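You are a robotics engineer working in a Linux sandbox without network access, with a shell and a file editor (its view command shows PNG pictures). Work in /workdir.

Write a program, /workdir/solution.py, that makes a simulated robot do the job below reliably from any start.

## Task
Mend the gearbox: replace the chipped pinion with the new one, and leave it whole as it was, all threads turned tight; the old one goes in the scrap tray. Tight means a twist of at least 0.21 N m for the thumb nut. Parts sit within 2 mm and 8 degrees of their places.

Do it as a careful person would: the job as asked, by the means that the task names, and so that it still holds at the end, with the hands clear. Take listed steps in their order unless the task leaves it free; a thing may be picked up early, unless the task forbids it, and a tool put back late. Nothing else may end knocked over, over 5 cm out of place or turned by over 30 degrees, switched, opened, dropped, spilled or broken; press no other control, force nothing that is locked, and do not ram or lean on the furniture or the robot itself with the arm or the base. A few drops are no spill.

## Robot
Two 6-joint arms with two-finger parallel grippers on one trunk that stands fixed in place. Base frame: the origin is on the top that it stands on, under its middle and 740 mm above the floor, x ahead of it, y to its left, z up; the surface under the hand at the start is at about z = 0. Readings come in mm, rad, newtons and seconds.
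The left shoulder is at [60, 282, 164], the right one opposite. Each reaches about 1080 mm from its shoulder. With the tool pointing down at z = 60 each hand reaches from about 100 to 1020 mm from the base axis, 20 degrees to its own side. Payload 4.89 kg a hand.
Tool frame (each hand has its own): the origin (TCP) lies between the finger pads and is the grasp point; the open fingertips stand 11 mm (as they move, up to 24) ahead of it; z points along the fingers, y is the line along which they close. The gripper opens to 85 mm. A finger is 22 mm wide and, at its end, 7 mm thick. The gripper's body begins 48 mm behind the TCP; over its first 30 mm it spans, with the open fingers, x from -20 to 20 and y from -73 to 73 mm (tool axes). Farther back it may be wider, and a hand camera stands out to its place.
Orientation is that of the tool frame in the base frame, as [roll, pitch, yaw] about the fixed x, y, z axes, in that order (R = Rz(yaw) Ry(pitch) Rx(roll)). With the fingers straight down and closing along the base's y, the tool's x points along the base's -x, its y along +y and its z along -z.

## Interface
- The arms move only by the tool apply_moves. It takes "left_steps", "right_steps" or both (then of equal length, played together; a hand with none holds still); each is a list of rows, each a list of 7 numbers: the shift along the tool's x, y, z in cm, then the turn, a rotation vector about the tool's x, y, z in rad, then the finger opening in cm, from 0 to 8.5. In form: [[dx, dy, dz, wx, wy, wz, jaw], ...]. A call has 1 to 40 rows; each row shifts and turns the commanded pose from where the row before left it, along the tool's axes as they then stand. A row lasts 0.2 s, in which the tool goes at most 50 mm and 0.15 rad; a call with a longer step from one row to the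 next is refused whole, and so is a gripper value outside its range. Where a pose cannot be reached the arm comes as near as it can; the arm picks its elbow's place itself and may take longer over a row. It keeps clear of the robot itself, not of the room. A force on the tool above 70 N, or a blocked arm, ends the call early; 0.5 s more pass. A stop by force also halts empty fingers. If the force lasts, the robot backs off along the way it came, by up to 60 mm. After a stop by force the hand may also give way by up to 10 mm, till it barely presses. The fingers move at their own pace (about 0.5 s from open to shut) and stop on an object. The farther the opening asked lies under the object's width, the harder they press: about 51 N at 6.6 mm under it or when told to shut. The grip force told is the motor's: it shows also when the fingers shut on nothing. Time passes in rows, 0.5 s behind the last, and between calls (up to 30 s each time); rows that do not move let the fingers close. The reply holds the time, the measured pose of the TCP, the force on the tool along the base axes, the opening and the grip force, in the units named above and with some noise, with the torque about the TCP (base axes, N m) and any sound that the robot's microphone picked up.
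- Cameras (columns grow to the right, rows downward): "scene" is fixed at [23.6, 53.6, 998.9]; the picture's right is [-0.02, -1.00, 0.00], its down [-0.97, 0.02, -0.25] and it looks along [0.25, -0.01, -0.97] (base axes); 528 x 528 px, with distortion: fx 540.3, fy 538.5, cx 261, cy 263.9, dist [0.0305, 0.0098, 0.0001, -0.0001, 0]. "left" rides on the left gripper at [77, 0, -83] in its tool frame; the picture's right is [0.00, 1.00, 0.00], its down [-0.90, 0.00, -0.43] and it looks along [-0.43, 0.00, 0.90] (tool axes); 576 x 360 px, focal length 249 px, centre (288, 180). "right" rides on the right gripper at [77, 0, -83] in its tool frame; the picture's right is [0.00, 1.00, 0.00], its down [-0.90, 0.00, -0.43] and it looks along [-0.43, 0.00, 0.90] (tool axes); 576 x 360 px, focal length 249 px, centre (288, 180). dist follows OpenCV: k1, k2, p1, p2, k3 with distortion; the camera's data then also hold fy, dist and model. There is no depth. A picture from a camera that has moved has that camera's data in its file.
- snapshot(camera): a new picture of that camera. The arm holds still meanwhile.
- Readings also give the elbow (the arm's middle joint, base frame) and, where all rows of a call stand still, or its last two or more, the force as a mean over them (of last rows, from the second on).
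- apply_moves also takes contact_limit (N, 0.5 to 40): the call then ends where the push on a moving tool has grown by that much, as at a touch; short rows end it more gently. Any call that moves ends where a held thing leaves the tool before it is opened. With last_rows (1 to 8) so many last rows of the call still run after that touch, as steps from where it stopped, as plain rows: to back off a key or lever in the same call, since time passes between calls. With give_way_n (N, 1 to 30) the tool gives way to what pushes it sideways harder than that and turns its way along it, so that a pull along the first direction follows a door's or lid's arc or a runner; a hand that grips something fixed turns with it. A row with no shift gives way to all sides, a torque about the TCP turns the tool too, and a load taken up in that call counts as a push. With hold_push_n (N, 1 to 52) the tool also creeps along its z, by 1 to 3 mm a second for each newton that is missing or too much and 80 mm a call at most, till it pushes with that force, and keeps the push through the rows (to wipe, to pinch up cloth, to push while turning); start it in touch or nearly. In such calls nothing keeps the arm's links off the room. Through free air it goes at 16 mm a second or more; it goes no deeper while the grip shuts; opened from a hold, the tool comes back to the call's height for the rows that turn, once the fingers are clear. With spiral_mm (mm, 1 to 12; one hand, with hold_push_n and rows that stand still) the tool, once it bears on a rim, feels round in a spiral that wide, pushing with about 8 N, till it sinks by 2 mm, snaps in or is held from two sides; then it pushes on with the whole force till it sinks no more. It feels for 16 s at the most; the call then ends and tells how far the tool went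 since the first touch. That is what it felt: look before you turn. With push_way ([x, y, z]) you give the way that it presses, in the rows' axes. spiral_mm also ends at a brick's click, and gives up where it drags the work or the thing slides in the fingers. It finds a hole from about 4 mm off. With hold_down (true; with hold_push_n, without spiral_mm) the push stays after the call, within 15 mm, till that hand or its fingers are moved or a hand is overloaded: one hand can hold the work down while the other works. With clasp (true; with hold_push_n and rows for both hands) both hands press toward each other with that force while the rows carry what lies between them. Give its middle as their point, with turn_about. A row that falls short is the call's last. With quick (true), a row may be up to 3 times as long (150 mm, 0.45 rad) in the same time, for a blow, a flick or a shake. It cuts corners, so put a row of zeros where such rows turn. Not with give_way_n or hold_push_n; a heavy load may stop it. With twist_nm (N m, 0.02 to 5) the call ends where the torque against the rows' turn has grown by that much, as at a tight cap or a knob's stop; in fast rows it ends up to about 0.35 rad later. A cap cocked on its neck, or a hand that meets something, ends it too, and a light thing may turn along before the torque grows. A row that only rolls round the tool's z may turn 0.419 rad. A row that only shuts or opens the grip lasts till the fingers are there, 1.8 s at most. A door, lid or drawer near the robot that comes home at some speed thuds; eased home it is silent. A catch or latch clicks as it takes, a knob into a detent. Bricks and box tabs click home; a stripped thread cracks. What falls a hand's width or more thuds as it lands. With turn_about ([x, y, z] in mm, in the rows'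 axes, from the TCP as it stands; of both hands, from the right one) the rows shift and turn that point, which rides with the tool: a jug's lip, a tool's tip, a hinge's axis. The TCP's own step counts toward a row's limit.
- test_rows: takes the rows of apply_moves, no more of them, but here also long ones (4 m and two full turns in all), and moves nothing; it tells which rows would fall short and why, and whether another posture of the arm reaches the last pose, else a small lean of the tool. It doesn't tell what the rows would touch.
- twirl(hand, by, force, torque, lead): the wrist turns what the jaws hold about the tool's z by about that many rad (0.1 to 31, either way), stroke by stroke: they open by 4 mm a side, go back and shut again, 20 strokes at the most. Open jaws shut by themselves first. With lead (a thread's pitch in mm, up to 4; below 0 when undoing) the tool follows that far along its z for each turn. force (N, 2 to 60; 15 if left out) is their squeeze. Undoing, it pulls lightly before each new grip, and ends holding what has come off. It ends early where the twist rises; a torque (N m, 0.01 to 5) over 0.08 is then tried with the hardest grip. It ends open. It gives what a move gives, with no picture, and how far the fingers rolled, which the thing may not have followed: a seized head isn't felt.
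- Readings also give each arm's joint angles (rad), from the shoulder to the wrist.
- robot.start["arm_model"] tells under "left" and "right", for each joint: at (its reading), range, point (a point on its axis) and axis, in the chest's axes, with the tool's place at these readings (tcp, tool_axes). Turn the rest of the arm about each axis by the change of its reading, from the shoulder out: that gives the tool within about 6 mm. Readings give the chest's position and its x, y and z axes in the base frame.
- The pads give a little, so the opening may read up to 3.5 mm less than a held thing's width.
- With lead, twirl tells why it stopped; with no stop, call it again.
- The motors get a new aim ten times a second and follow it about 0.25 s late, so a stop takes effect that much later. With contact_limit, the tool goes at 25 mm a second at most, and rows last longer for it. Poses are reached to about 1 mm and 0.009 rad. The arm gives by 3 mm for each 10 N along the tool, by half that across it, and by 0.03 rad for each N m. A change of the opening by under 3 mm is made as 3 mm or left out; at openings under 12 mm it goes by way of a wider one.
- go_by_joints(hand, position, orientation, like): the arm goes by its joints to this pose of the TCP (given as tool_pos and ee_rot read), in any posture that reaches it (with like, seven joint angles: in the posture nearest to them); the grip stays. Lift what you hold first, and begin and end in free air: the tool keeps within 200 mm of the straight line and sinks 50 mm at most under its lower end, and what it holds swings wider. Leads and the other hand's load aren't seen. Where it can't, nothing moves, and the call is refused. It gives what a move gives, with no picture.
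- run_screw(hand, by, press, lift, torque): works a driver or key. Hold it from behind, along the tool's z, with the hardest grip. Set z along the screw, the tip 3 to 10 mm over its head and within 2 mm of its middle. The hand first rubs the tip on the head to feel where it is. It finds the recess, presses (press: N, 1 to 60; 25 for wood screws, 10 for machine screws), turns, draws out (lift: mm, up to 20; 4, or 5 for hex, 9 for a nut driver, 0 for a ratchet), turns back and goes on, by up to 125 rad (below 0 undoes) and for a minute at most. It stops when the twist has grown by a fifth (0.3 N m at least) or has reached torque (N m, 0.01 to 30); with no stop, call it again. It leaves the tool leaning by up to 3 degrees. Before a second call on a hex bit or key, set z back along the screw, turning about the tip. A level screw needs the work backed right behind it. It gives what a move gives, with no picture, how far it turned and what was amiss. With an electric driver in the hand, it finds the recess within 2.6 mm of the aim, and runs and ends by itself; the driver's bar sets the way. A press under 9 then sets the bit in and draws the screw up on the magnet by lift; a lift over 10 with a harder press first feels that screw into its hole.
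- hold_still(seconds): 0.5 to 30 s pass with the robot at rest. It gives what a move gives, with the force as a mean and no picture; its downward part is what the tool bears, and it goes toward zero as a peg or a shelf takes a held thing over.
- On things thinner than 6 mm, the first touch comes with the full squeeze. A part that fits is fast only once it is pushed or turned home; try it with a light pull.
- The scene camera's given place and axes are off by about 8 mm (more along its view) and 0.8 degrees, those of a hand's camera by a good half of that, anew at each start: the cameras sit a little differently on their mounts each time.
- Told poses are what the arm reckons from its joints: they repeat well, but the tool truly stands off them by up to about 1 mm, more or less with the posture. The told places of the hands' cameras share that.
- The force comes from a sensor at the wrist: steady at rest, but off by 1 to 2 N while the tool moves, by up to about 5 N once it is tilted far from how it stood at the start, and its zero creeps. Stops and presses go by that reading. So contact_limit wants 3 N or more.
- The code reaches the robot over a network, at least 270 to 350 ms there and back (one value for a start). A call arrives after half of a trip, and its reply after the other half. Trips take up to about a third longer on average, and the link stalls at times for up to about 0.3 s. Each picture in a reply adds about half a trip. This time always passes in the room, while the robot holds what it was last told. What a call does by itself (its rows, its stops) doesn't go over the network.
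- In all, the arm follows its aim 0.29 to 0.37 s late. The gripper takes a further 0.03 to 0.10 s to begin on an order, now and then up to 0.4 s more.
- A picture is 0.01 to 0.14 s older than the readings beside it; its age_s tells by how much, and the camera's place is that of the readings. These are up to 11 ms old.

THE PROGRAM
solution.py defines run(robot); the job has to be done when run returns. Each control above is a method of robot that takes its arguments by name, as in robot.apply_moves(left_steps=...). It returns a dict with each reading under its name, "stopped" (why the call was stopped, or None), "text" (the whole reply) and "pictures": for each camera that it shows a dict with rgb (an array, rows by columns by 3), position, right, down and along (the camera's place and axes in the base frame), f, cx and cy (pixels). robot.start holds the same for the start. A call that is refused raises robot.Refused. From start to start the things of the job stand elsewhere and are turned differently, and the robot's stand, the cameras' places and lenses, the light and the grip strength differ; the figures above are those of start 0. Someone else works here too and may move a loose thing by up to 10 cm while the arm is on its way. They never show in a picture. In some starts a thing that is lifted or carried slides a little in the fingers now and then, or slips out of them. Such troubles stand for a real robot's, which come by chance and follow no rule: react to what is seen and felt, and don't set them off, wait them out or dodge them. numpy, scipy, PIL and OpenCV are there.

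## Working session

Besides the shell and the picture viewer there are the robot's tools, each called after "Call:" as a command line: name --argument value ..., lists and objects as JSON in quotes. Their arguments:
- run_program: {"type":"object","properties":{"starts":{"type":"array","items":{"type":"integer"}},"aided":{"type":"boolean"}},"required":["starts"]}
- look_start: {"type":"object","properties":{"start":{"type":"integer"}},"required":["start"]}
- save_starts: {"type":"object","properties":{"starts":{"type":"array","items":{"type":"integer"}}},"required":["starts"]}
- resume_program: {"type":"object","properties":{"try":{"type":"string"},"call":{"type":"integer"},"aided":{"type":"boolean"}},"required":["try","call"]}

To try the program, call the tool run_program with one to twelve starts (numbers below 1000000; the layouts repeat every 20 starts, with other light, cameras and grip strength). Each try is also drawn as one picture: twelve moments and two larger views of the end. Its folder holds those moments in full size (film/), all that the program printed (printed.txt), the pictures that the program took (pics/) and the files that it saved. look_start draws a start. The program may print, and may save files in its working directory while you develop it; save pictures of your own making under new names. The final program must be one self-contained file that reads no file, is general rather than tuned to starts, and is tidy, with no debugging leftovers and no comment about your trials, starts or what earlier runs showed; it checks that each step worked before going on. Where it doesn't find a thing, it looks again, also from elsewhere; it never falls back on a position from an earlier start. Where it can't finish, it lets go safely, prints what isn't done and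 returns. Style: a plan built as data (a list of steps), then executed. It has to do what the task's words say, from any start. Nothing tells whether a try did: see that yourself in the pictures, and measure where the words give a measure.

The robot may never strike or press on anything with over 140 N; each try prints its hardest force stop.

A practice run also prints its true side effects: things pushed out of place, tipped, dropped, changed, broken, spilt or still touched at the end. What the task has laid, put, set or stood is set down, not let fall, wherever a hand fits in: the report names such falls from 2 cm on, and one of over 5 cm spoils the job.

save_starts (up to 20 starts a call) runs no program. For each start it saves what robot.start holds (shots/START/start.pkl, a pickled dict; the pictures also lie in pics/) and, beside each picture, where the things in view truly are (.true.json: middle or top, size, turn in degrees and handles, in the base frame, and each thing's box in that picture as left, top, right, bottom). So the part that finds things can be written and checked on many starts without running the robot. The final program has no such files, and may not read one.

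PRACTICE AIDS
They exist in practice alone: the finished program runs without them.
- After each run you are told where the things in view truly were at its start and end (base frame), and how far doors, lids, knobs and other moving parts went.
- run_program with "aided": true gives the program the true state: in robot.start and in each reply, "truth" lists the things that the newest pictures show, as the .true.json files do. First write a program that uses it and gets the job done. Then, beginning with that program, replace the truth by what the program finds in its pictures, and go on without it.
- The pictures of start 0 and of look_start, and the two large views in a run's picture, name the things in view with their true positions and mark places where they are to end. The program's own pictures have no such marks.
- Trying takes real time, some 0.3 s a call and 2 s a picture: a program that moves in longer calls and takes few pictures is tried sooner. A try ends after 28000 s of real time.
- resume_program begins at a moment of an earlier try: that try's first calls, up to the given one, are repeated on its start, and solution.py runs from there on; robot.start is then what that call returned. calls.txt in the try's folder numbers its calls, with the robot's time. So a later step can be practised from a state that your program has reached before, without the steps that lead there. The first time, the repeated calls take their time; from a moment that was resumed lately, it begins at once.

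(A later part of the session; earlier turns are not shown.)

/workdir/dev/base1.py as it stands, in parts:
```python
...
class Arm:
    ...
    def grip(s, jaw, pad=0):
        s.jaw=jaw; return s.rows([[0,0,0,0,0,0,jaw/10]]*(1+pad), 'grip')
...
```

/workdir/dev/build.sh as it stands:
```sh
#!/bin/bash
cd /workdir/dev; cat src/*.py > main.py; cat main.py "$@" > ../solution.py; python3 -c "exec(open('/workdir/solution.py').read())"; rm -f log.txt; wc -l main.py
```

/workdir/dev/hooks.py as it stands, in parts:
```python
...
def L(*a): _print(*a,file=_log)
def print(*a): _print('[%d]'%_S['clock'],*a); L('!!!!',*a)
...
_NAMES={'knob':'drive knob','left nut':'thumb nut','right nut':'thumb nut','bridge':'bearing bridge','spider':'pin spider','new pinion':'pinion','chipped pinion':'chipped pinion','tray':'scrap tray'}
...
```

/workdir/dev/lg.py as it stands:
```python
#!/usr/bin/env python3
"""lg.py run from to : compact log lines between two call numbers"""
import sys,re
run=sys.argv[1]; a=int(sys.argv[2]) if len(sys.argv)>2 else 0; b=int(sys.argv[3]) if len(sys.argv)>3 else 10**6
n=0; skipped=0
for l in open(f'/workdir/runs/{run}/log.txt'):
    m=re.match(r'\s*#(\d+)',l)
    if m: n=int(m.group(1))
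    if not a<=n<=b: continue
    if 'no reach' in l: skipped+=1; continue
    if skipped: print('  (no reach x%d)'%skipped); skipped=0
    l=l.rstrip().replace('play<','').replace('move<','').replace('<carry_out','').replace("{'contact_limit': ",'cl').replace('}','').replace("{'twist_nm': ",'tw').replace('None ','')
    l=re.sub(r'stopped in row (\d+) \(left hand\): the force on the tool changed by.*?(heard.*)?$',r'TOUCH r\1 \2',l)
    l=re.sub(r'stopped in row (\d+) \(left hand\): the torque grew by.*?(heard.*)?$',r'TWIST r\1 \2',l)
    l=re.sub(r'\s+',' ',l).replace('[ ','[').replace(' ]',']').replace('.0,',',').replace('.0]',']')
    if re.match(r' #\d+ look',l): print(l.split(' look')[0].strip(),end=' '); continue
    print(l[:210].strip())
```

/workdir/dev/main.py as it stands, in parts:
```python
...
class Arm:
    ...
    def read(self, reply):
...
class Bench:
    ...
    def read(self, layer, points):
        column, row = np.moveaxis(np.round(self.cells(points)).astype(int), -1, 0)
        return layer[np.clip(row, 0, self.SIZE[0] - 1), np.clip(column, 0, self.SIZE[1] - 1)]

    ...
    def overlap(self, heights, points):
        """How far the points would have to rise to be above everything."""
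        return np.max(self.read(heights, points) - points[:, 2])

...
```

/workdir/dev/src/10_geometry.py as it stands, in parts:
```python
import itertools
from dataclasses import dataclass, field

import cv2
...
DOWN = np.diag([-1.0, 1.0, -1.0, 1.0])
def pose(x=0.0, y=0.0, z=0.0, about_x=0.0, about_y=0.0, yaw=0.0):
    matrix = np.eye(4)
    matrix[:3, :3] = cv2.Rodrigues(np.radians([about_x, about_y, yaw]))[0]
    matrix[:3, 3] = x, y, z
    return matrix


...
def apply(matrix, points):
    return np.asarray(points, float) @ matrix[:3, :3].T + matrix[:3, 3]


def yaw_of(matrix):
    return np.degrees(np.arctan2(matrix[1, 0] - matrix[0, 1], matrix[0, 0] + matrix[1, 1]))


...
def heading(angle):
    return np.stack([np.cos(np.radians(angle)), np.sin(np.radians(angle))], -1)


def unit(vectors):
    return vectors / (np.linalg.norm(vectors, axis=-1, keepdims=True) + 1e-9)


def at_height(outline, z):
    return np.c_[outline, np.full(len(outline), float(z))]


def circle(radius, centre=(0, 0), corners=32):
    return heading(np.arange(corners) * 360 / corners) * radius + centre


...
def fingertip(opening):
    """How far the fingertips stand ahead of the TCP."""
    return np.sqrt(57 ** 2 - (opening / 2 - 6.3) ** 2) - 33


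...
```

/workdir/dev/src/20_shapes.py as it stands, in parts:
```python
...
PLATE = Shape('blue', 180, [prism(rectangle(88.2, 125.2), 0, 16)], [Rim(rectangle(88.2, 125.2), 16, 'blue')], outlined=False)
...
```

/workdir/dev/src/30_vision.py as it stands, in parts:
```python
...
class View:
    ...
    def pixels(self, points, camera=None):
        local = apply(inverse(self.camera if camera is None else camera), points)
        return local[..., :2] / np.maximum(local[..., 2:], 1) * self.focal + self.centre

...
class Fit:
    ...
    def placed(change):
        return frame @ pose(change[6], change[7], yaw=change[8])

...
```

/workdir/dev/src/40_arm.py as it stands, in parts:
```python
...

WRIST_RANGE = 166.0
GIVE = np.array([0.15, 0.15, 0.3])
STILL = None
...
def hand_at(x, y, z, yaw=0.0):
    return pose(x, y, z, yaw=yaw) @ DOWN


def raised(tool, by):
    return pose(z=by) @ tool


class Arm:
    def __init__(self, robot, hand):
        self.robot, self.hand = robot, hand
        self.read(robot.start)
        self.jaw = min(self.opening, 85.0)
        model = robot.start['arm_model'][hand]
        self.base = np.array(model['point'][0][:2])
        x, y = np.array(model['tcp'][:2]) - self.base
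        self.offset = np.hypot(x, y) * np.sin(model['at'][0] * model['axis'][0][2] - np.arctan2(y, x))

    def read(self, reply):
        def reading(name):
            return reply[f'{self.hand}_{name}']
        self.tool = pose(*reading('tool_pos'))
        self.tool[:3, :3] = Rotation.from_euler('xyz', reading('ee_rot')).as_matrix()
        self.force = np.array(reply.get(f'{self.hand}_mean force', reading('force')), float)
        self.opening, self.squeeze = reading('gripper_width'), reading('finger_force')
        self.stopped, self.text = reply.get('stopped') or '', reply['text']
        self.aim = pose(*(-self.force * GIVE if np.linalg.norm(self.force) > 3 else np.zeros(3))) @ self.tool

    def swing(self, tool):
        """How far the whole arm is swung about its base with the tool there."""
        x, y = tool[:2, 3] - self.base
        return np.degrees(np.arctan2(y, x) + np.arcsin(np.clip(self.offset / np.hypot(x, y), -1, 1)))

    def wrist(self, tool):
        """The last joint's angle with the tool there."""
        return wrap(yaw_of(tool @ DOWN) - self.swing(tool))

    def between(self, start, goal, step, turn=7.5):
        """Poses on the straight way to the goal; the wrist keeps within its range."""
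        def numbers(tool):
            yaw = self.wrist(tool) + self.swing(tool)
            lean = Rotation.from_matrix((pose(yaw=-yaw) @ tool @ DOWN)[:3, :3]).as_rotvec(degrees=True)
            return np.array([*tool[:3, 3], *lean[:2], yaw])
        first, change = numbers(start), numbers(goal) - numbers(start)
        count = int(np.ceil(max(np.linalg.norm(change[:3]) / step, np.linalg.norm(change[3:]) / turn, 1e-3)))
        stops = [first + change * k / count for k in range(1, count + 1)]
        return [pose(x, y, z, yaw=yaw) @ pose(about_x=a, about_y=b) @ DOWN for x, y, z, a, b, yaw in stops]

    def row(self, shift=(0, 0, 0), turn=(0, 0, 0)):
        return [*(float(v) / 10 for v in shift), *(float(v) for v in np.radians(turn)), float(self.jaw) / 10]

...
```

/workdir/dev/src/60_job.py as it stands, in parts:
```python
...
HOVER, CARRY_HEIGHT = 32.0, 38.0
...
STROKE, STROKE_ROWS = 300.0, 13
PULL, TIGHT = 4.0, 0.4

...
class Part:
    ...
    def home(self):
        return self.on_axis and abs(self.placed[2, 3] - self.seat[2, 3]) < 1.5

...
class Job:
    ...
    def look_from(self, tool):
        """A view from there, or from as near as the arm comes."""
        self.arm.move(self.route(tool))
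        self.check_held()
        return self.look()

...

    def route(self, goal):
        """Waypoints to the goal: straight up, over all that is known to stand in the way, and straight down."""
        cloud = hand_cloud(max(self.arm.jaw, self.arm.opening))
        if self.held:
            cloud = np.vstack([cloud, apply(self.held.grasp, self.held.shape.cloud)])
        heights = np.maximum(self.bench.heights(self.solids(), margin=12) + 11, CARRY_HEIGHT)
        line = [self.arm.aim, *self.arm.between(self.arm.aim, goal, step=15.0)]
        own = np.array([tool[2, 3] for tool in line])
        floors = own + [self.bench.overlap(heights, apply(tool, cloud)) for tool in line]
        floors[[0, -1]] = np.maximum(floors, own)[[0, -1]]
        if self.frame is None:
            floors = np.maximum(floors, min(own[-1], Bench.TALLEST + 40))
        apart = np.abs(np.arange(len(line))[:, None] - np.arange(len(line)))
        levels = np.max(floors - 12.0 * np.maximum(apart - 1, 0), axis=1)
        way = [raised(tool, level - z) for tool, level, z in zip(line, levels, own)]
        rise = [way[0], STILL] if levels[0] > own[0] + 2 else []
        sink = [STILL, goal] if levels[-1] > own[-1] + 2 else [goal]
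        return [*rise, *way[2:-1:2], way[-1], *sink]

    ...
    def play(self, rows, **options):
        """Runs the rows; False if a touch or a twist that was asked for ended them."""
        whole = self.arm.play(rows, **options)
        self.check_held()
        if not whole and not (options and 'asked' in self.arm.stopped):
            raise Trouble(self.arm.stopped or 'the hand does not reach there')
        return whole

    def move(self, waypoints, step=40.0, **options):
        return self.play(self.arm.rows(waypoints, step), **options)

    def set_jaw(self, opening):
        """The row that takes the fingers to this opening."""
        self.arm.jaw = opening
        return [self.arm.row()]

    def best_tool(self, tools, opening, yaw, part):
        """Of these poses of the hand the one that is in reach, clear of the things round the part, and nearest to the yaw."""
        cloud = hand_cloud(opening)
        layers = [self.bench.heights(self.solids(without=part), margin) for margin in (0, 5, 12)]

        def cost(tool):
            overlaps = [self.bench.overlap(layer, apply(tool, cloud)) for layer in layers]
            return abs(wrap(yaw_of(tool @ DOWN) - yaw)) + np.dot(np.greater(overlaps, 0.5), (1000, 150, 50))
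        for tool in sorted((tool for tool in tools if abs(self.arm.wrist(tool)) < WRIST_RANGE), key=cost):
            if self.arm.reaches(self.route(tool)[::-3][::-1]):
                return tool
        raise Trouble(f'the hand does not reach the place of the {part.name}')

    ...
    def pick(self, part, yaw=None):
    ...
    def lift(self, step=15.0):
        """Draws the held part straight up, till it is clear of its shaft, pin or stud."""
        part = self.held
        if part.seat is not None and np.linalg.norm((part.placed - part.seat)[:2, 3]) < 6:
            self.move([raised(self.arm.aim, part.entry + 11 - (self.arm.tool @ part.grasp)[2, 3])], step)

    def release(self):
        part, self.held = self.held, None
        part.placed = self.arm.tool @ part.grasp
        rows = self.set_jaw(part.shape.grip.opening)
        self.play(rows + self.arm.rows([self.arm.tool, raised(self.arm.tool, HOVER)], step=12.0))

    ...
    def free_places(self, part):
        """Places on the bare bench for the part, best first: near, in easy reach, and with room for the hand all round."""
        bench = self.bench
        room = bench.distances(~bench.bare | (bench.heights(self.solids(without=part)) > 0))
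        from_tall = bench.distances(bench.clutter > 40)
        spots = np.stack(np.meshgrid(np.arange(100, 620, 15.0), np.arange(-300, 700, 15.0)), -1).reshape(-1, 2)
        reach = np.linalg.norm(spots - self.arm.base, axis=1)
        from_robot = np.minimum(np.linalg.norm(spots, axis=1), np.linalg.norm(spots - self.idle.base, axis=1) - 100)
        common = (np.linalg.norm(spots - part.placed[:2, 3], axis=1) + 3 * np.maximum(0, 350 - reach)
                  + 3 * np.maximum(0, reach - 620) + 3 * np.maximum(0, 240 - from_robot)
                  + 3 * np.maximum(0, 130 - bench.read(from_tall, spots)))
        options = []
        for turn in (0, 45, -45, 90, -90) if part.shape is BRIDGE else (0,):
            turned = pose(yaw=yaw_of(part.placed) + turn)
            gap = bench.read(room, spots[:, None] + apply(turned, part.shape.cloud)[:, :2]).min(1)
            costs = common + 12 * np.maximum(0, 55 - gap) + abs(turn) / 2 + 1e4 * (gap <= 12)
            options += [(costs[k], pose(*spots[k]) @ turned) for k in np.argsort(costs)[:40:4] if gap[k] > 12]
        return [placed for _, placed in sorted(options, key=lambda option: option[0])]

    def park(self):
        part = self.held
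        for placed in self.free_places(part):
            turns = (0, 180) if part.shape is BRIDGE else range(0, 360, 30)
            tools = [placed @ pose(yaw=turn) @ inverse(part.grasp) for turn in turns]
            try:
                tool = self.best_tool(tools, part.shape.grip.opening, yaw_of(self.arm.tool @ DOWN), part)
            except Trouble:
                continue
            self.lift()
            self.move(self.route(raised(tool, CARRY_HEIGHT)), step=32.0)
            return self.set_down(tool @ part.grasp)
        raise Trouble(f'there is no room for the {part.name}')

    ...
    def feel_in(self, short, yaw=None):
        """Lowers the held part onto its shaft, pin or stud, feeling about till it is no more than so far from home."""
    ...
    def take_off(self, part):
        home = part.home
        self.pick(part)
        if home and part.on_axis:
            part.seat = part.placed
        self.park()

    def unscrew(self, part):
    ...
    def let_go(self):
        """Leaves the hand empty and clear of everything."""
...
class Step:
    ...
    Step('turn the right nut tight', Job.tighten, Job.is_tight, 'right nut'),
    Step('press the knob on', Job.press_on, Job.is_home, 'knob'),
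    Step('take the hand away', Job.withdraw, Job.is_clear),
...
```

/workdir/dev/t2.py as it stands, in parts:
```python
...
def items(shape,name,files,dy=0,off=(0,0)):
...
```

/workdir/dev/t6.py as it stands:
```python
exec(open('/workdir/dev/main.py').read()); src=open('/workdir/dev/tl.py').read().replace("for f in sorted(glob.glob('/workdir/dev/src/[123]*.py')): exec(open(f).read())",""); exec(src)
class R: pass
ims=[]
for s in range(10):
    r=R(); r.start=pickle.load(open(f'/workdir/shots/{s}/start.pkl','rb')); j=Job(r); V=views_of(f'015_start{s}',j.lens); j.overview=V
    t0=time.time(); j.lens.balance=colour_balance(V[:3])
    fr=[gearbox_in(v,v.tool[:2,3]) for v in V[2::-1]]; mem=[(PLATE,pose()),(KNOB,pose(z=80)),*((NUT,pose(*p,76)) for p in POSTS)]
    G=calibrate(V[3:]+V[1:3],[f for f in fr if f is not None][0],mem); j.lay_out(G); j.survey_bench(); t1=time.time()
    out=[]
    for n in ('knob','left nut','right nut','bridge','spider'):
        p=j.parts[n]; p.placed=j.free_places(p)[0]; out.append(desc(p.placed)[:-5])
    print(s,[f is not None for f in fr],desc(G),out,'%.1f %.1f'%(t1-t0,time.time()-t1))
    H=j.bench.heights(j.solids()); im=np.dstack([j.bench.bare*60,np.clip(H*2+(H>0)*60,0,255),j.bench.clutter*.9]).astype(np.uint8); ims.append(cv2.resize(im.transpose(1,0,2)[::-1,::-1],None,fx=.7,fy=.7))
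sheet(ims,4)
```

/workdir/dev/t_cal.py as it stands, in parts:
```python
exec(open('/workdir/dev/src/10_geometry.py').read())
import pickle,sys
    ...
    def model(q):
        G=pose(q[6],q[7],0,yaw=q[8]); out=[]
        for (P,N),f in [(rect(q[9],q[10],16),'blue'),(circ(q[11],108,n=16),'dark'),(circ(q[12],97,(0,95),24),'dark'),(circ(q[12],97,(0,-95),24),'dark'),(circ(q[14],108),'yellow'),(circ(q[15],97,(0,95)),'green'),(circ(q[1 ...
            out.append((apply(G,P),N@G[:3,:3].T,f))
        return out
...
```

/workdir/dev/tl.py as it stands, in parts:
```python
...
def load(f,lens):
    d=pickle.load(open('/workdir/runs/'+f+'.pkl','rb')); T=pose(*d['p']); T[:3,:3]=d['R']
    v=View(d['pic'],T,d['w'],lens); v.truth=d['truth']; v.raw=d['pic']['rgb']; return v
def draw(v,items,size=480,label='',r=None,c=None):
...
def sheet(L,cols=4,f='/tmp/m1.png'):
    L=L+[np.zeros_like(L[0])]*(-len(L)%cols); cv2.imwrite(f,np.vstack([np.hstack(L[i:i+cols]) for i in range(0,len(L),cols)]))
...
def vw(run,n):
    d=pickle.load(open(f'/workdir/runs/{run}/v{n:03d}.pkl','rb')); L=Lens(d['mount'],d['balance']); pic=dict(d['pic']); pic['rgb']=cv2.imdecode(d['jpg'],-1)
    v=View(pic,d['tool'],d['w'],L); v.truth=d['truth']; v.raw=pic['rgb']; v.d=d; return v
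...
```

View /workdir/runs/018_start11/film.png

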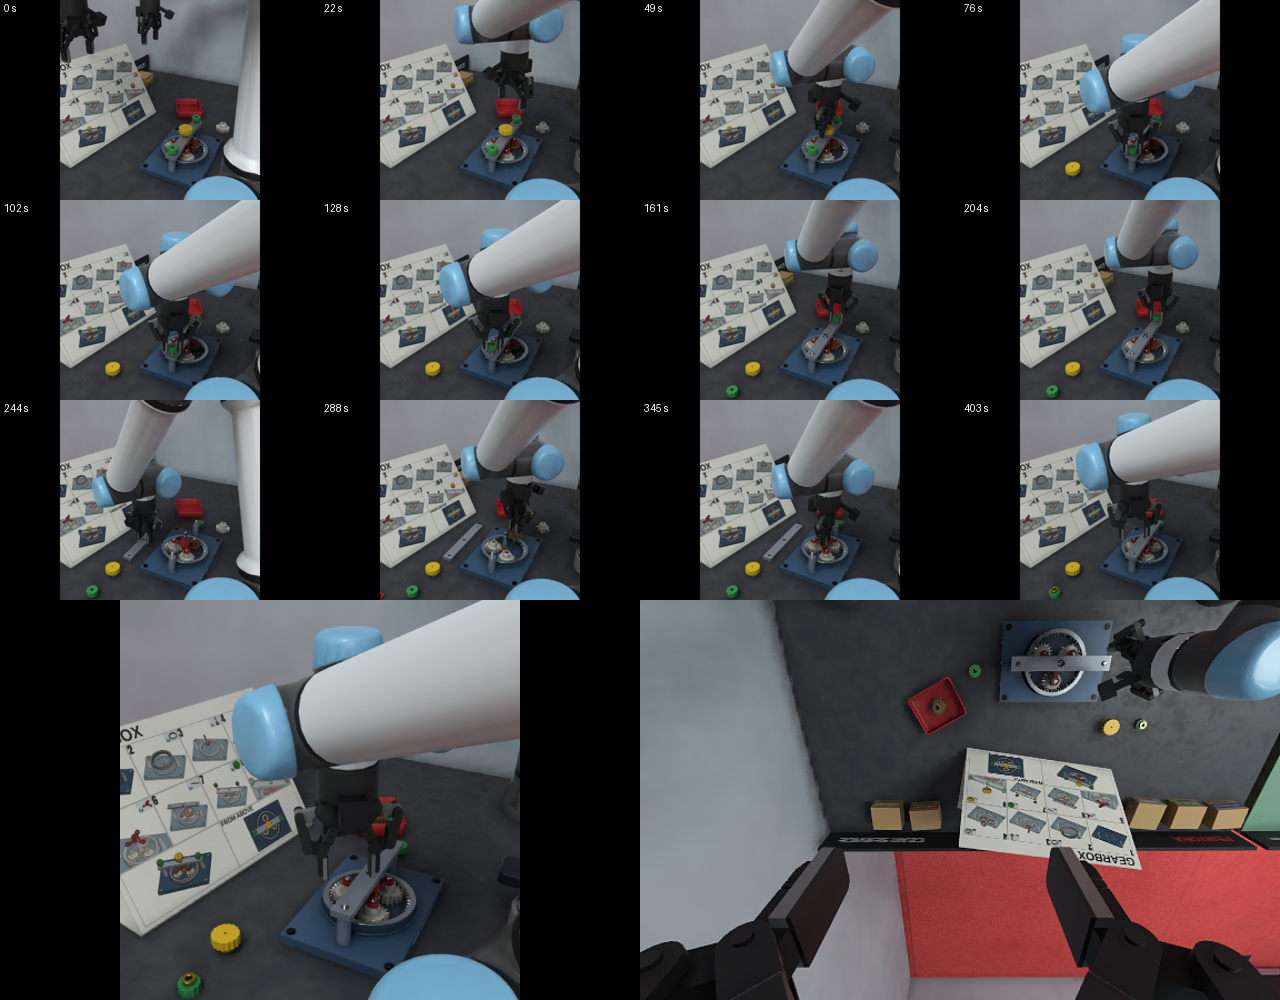

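```bash
cd /workdir/dev; ./lg.py 018_start1 66 170 | cut -c1-150; ./lg.py 018_start2 205 218 | cut -c1-170; cat > t7.py <<'E'
exec(open('/workdir/dev/tl.py').read())
ims=[]
for n in (46,48,50):
    v=vw('018_start7',n); c=v.pixels(np.array([460,454,15.])); ims.append(draw(v,[(PLATE,pose(300,120))],r=45 if n==46 else 25,c=c,size=400))
sheet(ims,3)
E
python3 t7.py
```

```text
#66 t228 pick n6 cl5 (199.3 119.7 90.8 y-90.2 t0.1) F [-0.5 0. 0.1] T0.02 w42.8 g0
#67 t229 pick<g n1 (199.3 119.8 91.0 y-90.2 t0.1) F [-0.4 0.1 0.7] T0.06 w29.9 g44
#68 = pick bridge (199.0 119.3 66.0 y-0.0 t0.0) grasp (0.5 -0.4 -25.0 y90.2 t0.1) score [0.87] TRUE [199, 120] foot [66, 76] y-90.0 t0
#70 t232 lift n3 (199.2 119.8 128.0 y-90.2 t0.4) F [0. 0.1 -2.1] T-0.01 w29.9 g44
#71 t240 park n35 (368.9 585.1 61.3 y44.8 t0.1) F [0. -0.4 -1.9] T-0.01 w29.9 g44
#72 = track_held bridge (369.2 585.1 35.8 y134.8 t0.7) grasp (0.3 -0.2 -25.5 y90.1 t0.6) score 0.96 TRUE [369, 585] foot [36, 47] y45.0 t0
#73 t244 set_down<park n14 cl3 (369.5 584.0 25.5 y44.7 t0.7) F [-0.6 -0.3 -1.5] T0.01 w29.9 g43 TOUCH r12
#74 t246 release<set_down n5 (369.4 584.1 58.1 y44.7 t0.7) F [-0.4 0.1 -0.5] T-0.02 w43.6 g0
#75 = locate bridge True (369.3 583.9 0.0 y134.8 t0.0) score 0.97 TRUE [369, 584] foot [0, 10] y45.0 t0
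STEP find the pins t246
#76 t251 look_from<find_pins n18 (222.1 119.6 135.3 y-59.6 t0.0) F [0. 0. -0.3] T0.00 w43.6 g0
#77 #78 t254 look_from<find_pins n9 (220.1 119.0 135.4 y-0.0 t0.1) F [-0.1 -0.1 -0.6] T-0.03 w43.6 g0
#79 STEP lift the spider off t254
#80 t257 pick n4 (200.4 120.2 90.9 y-0.1 t0.0) F [-0.4 0.1 0.] T0.01 w40.7 g0
#81 t259 pick n6 cl5 (200.5 119.8 75.1 y-0.1 t0.1) F [-0.3 0. 0.1] T0.01 w40.7 g0
#82 t260 pick<g n1 (200.4 119.9 75.1 y-0.1 t0.1) F [-0.3 -0. 0.2] T0.01 w28.1 g44
#83 = pick spider (199.9 119.8 44.0 y-0.1 t0.0) grasp (-0.6 -0.1 -31.1 y-0.0 t0.1) score [0.8] TRUE [209, 120] foot [44, 64] y-90.0 t0
  (no reach x77)
#162 t291 lift n4 (199.8 119.6 133.8 y-0.1 t0.0) F [0.2 0.3 -0.9] T-0.02 w28.1 g44
#163 t295 park n17 (430.7 -210.8 70.1 y-0.1 t0.2) F [-0.1 0.1 -0.6] T0.00 w28.1 g43
#164 = track_held spider (430.1 -211.0 39.0 y-0.1 t0.3) grasp (-0.6 -0.1 -31.1 y-0.0 t0.1) score 0.92 TRUE [440, -211] foot [39, 59] y-90.0 t0
#165 t299 set_down<park n15 cl3 (430.4 -209.9 31.6 y-0.1 t0.4) F [-0.1 0.2 0.5] T0.01 w28.1 g44 the left forearm leant on something, up to 4 N | TOUCH
#166 t301 release<set_down n5 (430.2 -209.1 63.7 y-0.1 t0.4) F [-0.2 0. -0.7] T-0.01 w40.7 g0
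#167 = locate spider True (430.5 -210.3 0.0 y-0.1 t0.0) score 0.94 TRUE [440, -210] foot [0, 20] y-90.0 t0
STEP find the chipped pinion t301
#168 t306 look_from<find_chipped n14 (260.7 119.3 140.6 y-0.1 t0.1) F [0. 0.2 -0.7] T-0.01 w40.7 g0
#169 STEP put the chipped pinion in the scrap tray t306
#170 t310 pick n12 (181.4 88.7 71.9 y59.7 t0.5) F [0. -0.2 0.2] T0.01 w34.9 g0
#205 t590 screw_on n13 tw0.12 (249.8 -25.1 100.6 y15.1 t0.2) F [1.2 2.3 1.5] T-0.18 w28.9 g48 TWIST r6
#206 t592 release<screw_on n5 (248.9 -25.0 133.1 y20.6 t0.2) F [0.1 0.5 -1.] T-0.02 w42.9 g0
#207 = measure_on_axis right nut True (249.5 -25.0 75.1 y3.2 t0.0) score 0.97 TRUE [250, -25] foot [76, 97] y124.0 t0
STEP turn the right nut tight t592
#208 t594 pick n3 (249.5 -25.1 117.1 y20.6 t0.2) F [0.5 0.4 -0.3] T0.02 w42.9 g0
#209 t597 pick n6 cl5 (249.6 -24.9 101.1 y20.6 t0.4) F [0.7 0.4 -0.5] T0.00 w42.9 g0
#210 t599 pick<g n1 (249.7 -25.0 101.4 y20.5 t0.3) F [0.6 0.5 0.3] T0.07 w28.9 g49
#211 = pick right nut (249.3 -24.6 75.1 y4.0 t0.0) grasp (-0.3 0.3 -26.3 y-16.5 t0.3) score [0.97] TRUE [250, -25] foot [76, 97] y124.0 t0
#212 t612 twirl n0 {'hand': 'left', 'by': 3, 'force': 40, 'torque': 0.4, 'lead': 1.25 (249.6 -24.9 101.1 y11.2 t0.1) F [0.4 0.3 -0.7] T-0.01 w42.9 g0 fingers rolled: 0.12
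#213 t614 release<tighten n5 (249.3 -24.7 133.6 y11.2 t0.1) F [0. 0. -0.9] T-0.01 w42.9 g0
#214 = measure_on_axis right nut True (249.5 -25.0 74.4 y-3.6 t0.0) score 0.93 TRUE [250, -25] foot [76, 97] y116.0 t0
!!!! Could not turn the right nut tight: the check failed.
#215 t616 let_go n1 (249.3 -24.8 133.4 y11.2 t0.1) F [0.2 0.3 -1.] T-0.01 w52.8 g0
#216 t618 let_go n1 (249.8 -25.0 149.6 y11.2 t0.1) F [0.3 0.2 -0.8] T-0.01 w52.8 g0
#217 t620 pick n4 (249.4 -25.2 116.5 y11.2 t0.1) F [0.4 0.5 -0.3] T0.00 w42.9 g0
#218 t622 pick n6 cl5 (249.5 -25.0 100.3 y11.2 t0.1) F [0.2 0.5 -0.5] T0.00 w42.9 g0
```

View /tmp/m1.png

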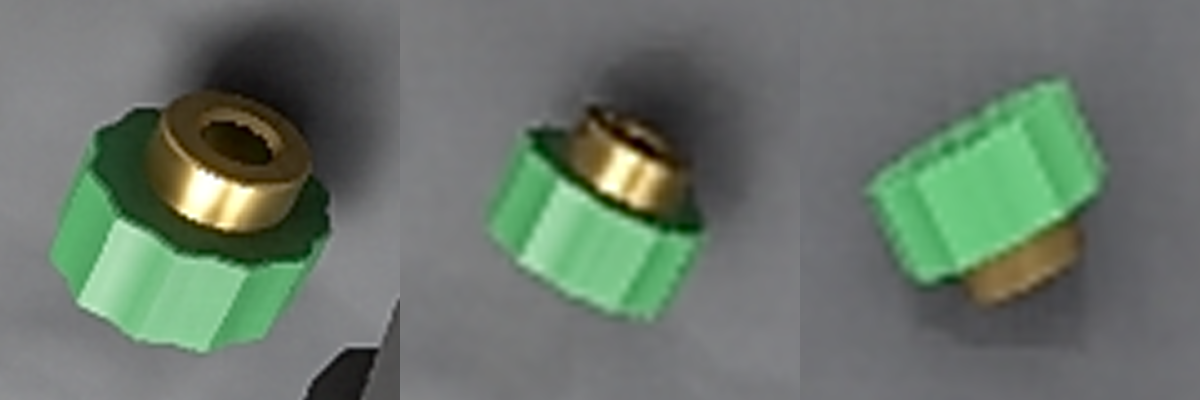

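```bash
cd /workdir/dev; python3 - <<'E'
import pickle,numpy as np
s=pickle.load(open('/workdir/shots/0/start.pkl','rb')); m=s['arm_model']['left']
for k,v in m.items(): print(k,np.round(np.array(v,float),3).tolist() if k not in('note',) else v)
E
cat > t7.py <<'E'
exec(open('/workdir/dev/tl.py').read())
im=cv2.imread('/workdir/runs/018_start1/film/09_%s'%[f.split('_',3)[-1] for f in glob.glob('/workdir/runs/018_start1/film/09_*')][0].split('_')[-1]); print(im.shape)
E
ls ../runs/018_start1/film; grep -l "leant\|leaning on" ../runs/018*/log.txt; grep -h "leant" ../runs/018_start1/log.txt | cut -c1-220
```

```text
at [-0.002, -0.064, 0.0, 1.741, 1.678, 1.57, -0.002]
range [[-2.967, 2.967], [-1.658, 1.955], [0.0, 0.0], [0.035, 2.862], [-1.152, 4.765], [-2.967, 2.967], [-3.054, 3.054]]
point [[60.0, 420.0, 0.0], [60.3, 282.0, 0.0], [60.3, 282.0, 0.0], [33.0, 412.9, 424.2], [422.8, 413.8, 382.3], [423.1, 286.8, 382.3], [523.0, 287.0, 282.2]]
axis [[0.0, 0.0, -1.0], [-0.002, 1.0, 0.0], [0.0, 0.0, 0.0], [-0.002, 1.0, 0.0], [0.002, -1.0, 0.0], [1.0, 0.002, -0.0], [0.0, 0.0, 1.0]]
slides [0.0, 0.0, 0.0, 0.0, 0.0, 0.0, 0.0]
tcp [523.0, 286.9, 140.2]
tool_axes [[-1.0, -0.0, 0.0], [-0.0, 1.0, -0.0], [-0.0, -0.0, -1.0]]
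00_0s.png
01_28s.png
02_64s.png
03_90s.png
04_124s.png
05_165s.png
06_226s.png
07_282s.png
08_353s.png
09_416s.png
10_517s.png
11_629s.png
../runs/018_start1/log.txt
  #165 t299 play<set_down<park n15 {'contact_limit': 3} (430.4 -209.9 31.6 y-0.1 t0.4) F [-0.1  0.2  0.5] T0.01 w28.1 g44 the left forearm leant on something, up to 4 N | stopped in row 13 (left hand): the force on the t
```

```bash
cd /workdir/dev; cat > ed.py <<'E'
def sub(f,a,b,n=1):
    s=open('/workdir/dev/src/'+f).read(); assert s.count(a)==n,(f,a,s.count(a)); open('/workdir/dev/src/'+f,'w').write(s.replace(a,b))
E
python3 - <<'E'
from ed import sub
sub('40_arm.py','''        self.base = np.array(model['point'][0][:2])
        x, y = np.array(model['tcp'][:2]) - self.base
''','''        joints = np.array(model['point']) + robot.start['chest position']
        self.shoulder, self.base = joints[0], joints[0, :2]
        x, y = joints[-1, :2] - self.base
''')
sub('40_arm.py','''        x, y = tool[:2, 3] - self.base
''','''        x, y = apply(tool, WRIST_CENTRE)[:2] - self.base
''')
sub('40_arm.py','''WRIST_RANGE = 166.0
''','''WRIST_RANGE, WRIST_CENTRE = 166.0, (0, 0, -242)
UPPER_ARM, FOREARM, WRIST_LINKS = 425.0, 392.0, (127.0, 100.0)
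LINK_SKIN = 58 * np.vstack([at_height(circle(1, corners=8), 0), at_height(circle(0.71, corners=8), -0.71), [0, 0, -1]])
''')
sub('40_arm.py','''    def between(self''','''    def links(self, tool):
        """Points on the underside of the wrist and the forearm with the tool there."""
        third, across = apply(tool, WRIST_CENTRE), np.append(heading(self.swing(tool) + 90), 0)
        second = third + WRIST_LINKS[1] * unit(np.cross(across, tool[:3, 2]))
        first = second + WRIST_LINKS[0] * across
        span = first - self.shoulder
        along = min(UPPER_ARM, (UPPER_ARM ** 2 - FOREARM ** 2 + span @ span) / (2 * np.linalg.norm(span)))
        elbow = self.shoulder + along * unit(span) + np.sqrt(UPPER_ARM ** 2 - along ** 2) * unit(np.cross(span, across))
        axis = np.vstack([np.linspace(third, second, 4), np.linspace(second, first, 5), np.linspace(first, elbow, 10)])
        return (axis[:, None] + LINK_SKIN).reshape(-1, 3)

    def between(self''')
sub('40_arm.py','''        self.read(robot.start)
''','''        self.sounds = []
        self.read(robot.start)
''')
sub('40_arm.py','''        self.aim = pose(*(-self''','''        self.sounds += re.findall(r'heard: (.*)', self.text)
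        self.aim = pose(*(-self''')
sub('10_geometry.py','import itertools\n','import itertools\nimport re\n')
sub('60_job.py','''        floors = own + [self.bench.overlap(heights, apply(tool, cloud)) for tool in line]
''','''        floors = own + [self.overlap(heights, tool, cloud) for tool in line]
''')
sub('60_job.py','''    def route(self, goal):''','''    def overlap(self, heights, tool, cloud):
        return self.bench.overlap(heights, np.vstack([apply(tool, cloud), self.arm.links(tool)]))

    def route(self, goal):''')
sub('60_job.py','''    def best_tool(self, tools, opening, yaw, part):''','''    def best_tool(self, tools, opening, yaw, part, dearest=np.inf):''')
sub('60_job.py','''[self.bench.overlap(layer, apply(tool, cloud)) for layer in layers]''','''[self.overlap(layer, tool, cloud) for layer in layers]''')
sub('60_job.py','''        for tool in sorted((tool for tool in tools if abs(self.arm.wrist(tool)) < WRIST_RANGE), key=cost):
            if self.arm''','''        for tool in sorted((tool for tool in tools if abs(self.arm.wrist(tool)) < WRIST_RANGE), key=cost):
            if cost(tool) < dearest and self.arm''')
sub('60_job.py','''yaw_of(self.arm.tool @ DOWN), part)
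            except''','''yaw_of(self.arm.tool @ DOWN), part, dearest=200)
            except''')
sub('60_job.py','''+ 3 * np.maximum(0, 350 - reach)''','''+ 12 * np.maximum(0, 330 - reach)''')
sub('60_job.py','''abs(self.placed[2, 3] - self.seat[2, 3]) < 1.5''','''self.placed[2, 3] < self.seat[2, 3] + 2.5''')
sub('60_job.py','''        self.pick(part)
        self.feel_in(short=6)
        self.play([self.arm.row()] * 12, hold_push_n=35)
        self.release()
''','''        self.arm.sounds.clear()
        self.arm.jaw = 0.0
        tool = part.seat @ hand_at(0, 0, part.shape.height + fingertip(0))
        self.move(self.route(raised(tool, HOVER / 2)))
        self.move([raised(tool, 8), STILL, raised(tool, -4)], step=3.0, contact_limit=5)
        self.play([self.arm.row()] * 15, hold_push_n=SNAP_FORCE)
        part.tight |= any('snap' in sound for sound in self.arm.sounds)
        self.arm.jaw = part.shape.grip.opening
        self.move([raised(tool, HOVER - fingertip(0))], step=8.0)
''')
sub('60_job.py','''        self.arm.jaw = part.shape.grip.opening
        self.move([raised(tool, HOVER - fingertip(0))], step=8.0)
''','''        self.move([raised(tool, HOVER / 2)], step=8.0)
        self.play(self.set_jaw(part.shape.grip.opening))
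''')
sub('60_job.py',"PULL, TIGHT = 4.0, 0.4","PULL, TIGHT, SNAP_FORCE = 4.0, 0.4, 50.0")
sub('60_job.py',"""    Step('press the knob on', Job.press_on, Job.is_home, 'knob'),""","""    Step('put the knob back', Job.put_in, Job.is_home, 'knob'),
    Step('press the knob home', Job.press_on, Job.is_tight, 'knob'),""")
E
cat > x2.py <<'E'

def _drops(job):
    rng=np.random.default_rng(int(abs(job.robot.start['left_tool_pos'][0]*1000+job.robot.start['right_tool_pos'][1]*77)))
    G=job.frame[:2,3]
    names=['left nut','knob','new pinion','spider','right nut','bridge','chipped pinion']
    for name in names:
        p=job.parts[name]
        try:
            job.pick(p); job.lift()
            if rng.random()<(.6 if name in('bridge','spider') else .25): xy=G+rng.uniform([-40,-110],[40,110]); z=rng.uniform(104,115)
            else: xy=job.free_places(p)[0][:2,3]; z=rng.uniform(45,100)
            lean=rng.uniform(0,45) if name not in('bridge',) else 0
            t=pose(*xy,z+p.shape.grip.height+lean/3,yaw=rng.uniform(-90,30))@pose(about_y=lean)@DOWN
            job.move(job.route(raised(t,10))); job.arm.jaw=60; v=rng.uniform(-12,12,2)
            job.held=None; job.arm.play([job.arm.row((*v,0))]*3)
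            job.arm.jaw=85; p.placed=pose(0,-590)
            _S['step']='drop '+name
            for place in [(*xy,280),(300,300,300),(250,-50,280)]:
                job.look_from(hand_at(*place))
                T=[t for t in _S['truth'] if t['name']==_NAMES[name] and 'centre' in t]
                known=[q.placed[:2,3] for q in job.parts.values() if q is not p and _NAMES[q.name]==_NAMES[name]]+([pin[:2,3] for pin in job.pins] if name=='new pinion' else [])
                T=[t for t in T if all(np.linalg.norm(k-t['centre'][:2])>5 for k in known)]
                if T: break
            L('DROPPED',name,xy,z,lean,T and {k:T[0][k] for k in('centre','yaw','tilt','foot_top_z')})
            if not T: continue
            c=T[0]['centre']; p.placed=pose(*c[:2]); _S['step']='views '+name
            for w in (-120,0,120):
                t=hand_at(*c[:2],220 if name=='bridge' else 150); job.look_from(hand_at(*t[:3,3],job.arm.swing(t)+w))
        except Trouble as e:
            print(name,e); job.held=None; job.let_go()
PLAN=PLAN[:10]+[Step('drops',_drops,lambda job:True)]
E
./build.sh hooks.py x2.py; python3 t6.py 2>&1 | cut -c1-200 | head -4
```

```text
1188 main.py
0 [True, True, False] 300.3 119.9 0.0 y-0.0 t0.0 ['415.0 -90.0 0.0 y-0.0', '400.0 420.0 0.0 y-0.0', '265.0 -180.0 0.0 y-0.0', '460.0 480.0 0.0 y45.0', '550.0 555.0 0.0 y-0.0'] 4.8 0.1
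1 [True, True, False] 200.2 119.7 0.0 y0.0 t0.0 ['280.0 -90.0 0.0 y0.0', '385.0 480.0 0.0 y0.0', '310.0 -180.0 0.0 y0.0', '355.0 570.0 0.0 y-45.0', '475.0 495.0 0.0 y0.0'] 4.5 0.1
2 [True, True, False] 248.9 70.2 0.0 y-0.0 t0.0 ['280.0 -135.0 0.0 y-0.0', '400.0 390.0 0.0 y-0.0', '220.0 -105.0 0.0 y-0.0', '490.0 435.0 0.0 y-0.0', '370.0 540.0 0.0 y-0.0'] 4.3 0.1
3 [True, True, False] 300.8 120.5 0.0 y-0.0 t0.0 ['385.0 330.0 0.0 y-0.0', '400.0 420.0 0.0 y-0.0', '295.0 -60.0 0.0 y-0.0', '490.0 420.0 0.0 y-0.0', '370.0 540.0 0.0 y-0.0'] 4.3 0.1
```

```bash
cd /workdir/dev; sed -i 's/^PLAN=PLAN\[:10\]+/PLAN=PLAN[:4]+PLAN[18:20]+PLAN[3:10]+/' x2.py; ./build.sh hooks.py x2.py; python3 -c "
exec(open('/workdir/solution.py').read()); _print([s.words for s in PLAN])"; rm -f log.txt
```

```text
1188 main.py
['draw the right arm out of the way', 'find the gearbox', 'find the tray, the new pinion and room for the parts', 'pull the knob off', 'put the knob back', 'press the knob home', 'pull the knob off', 'undo the left nut', 'undo the right nut', 'lift the bridge off', 'find the pins', 'lift the spider off', 'find the chipped pinion', 'drops']
```

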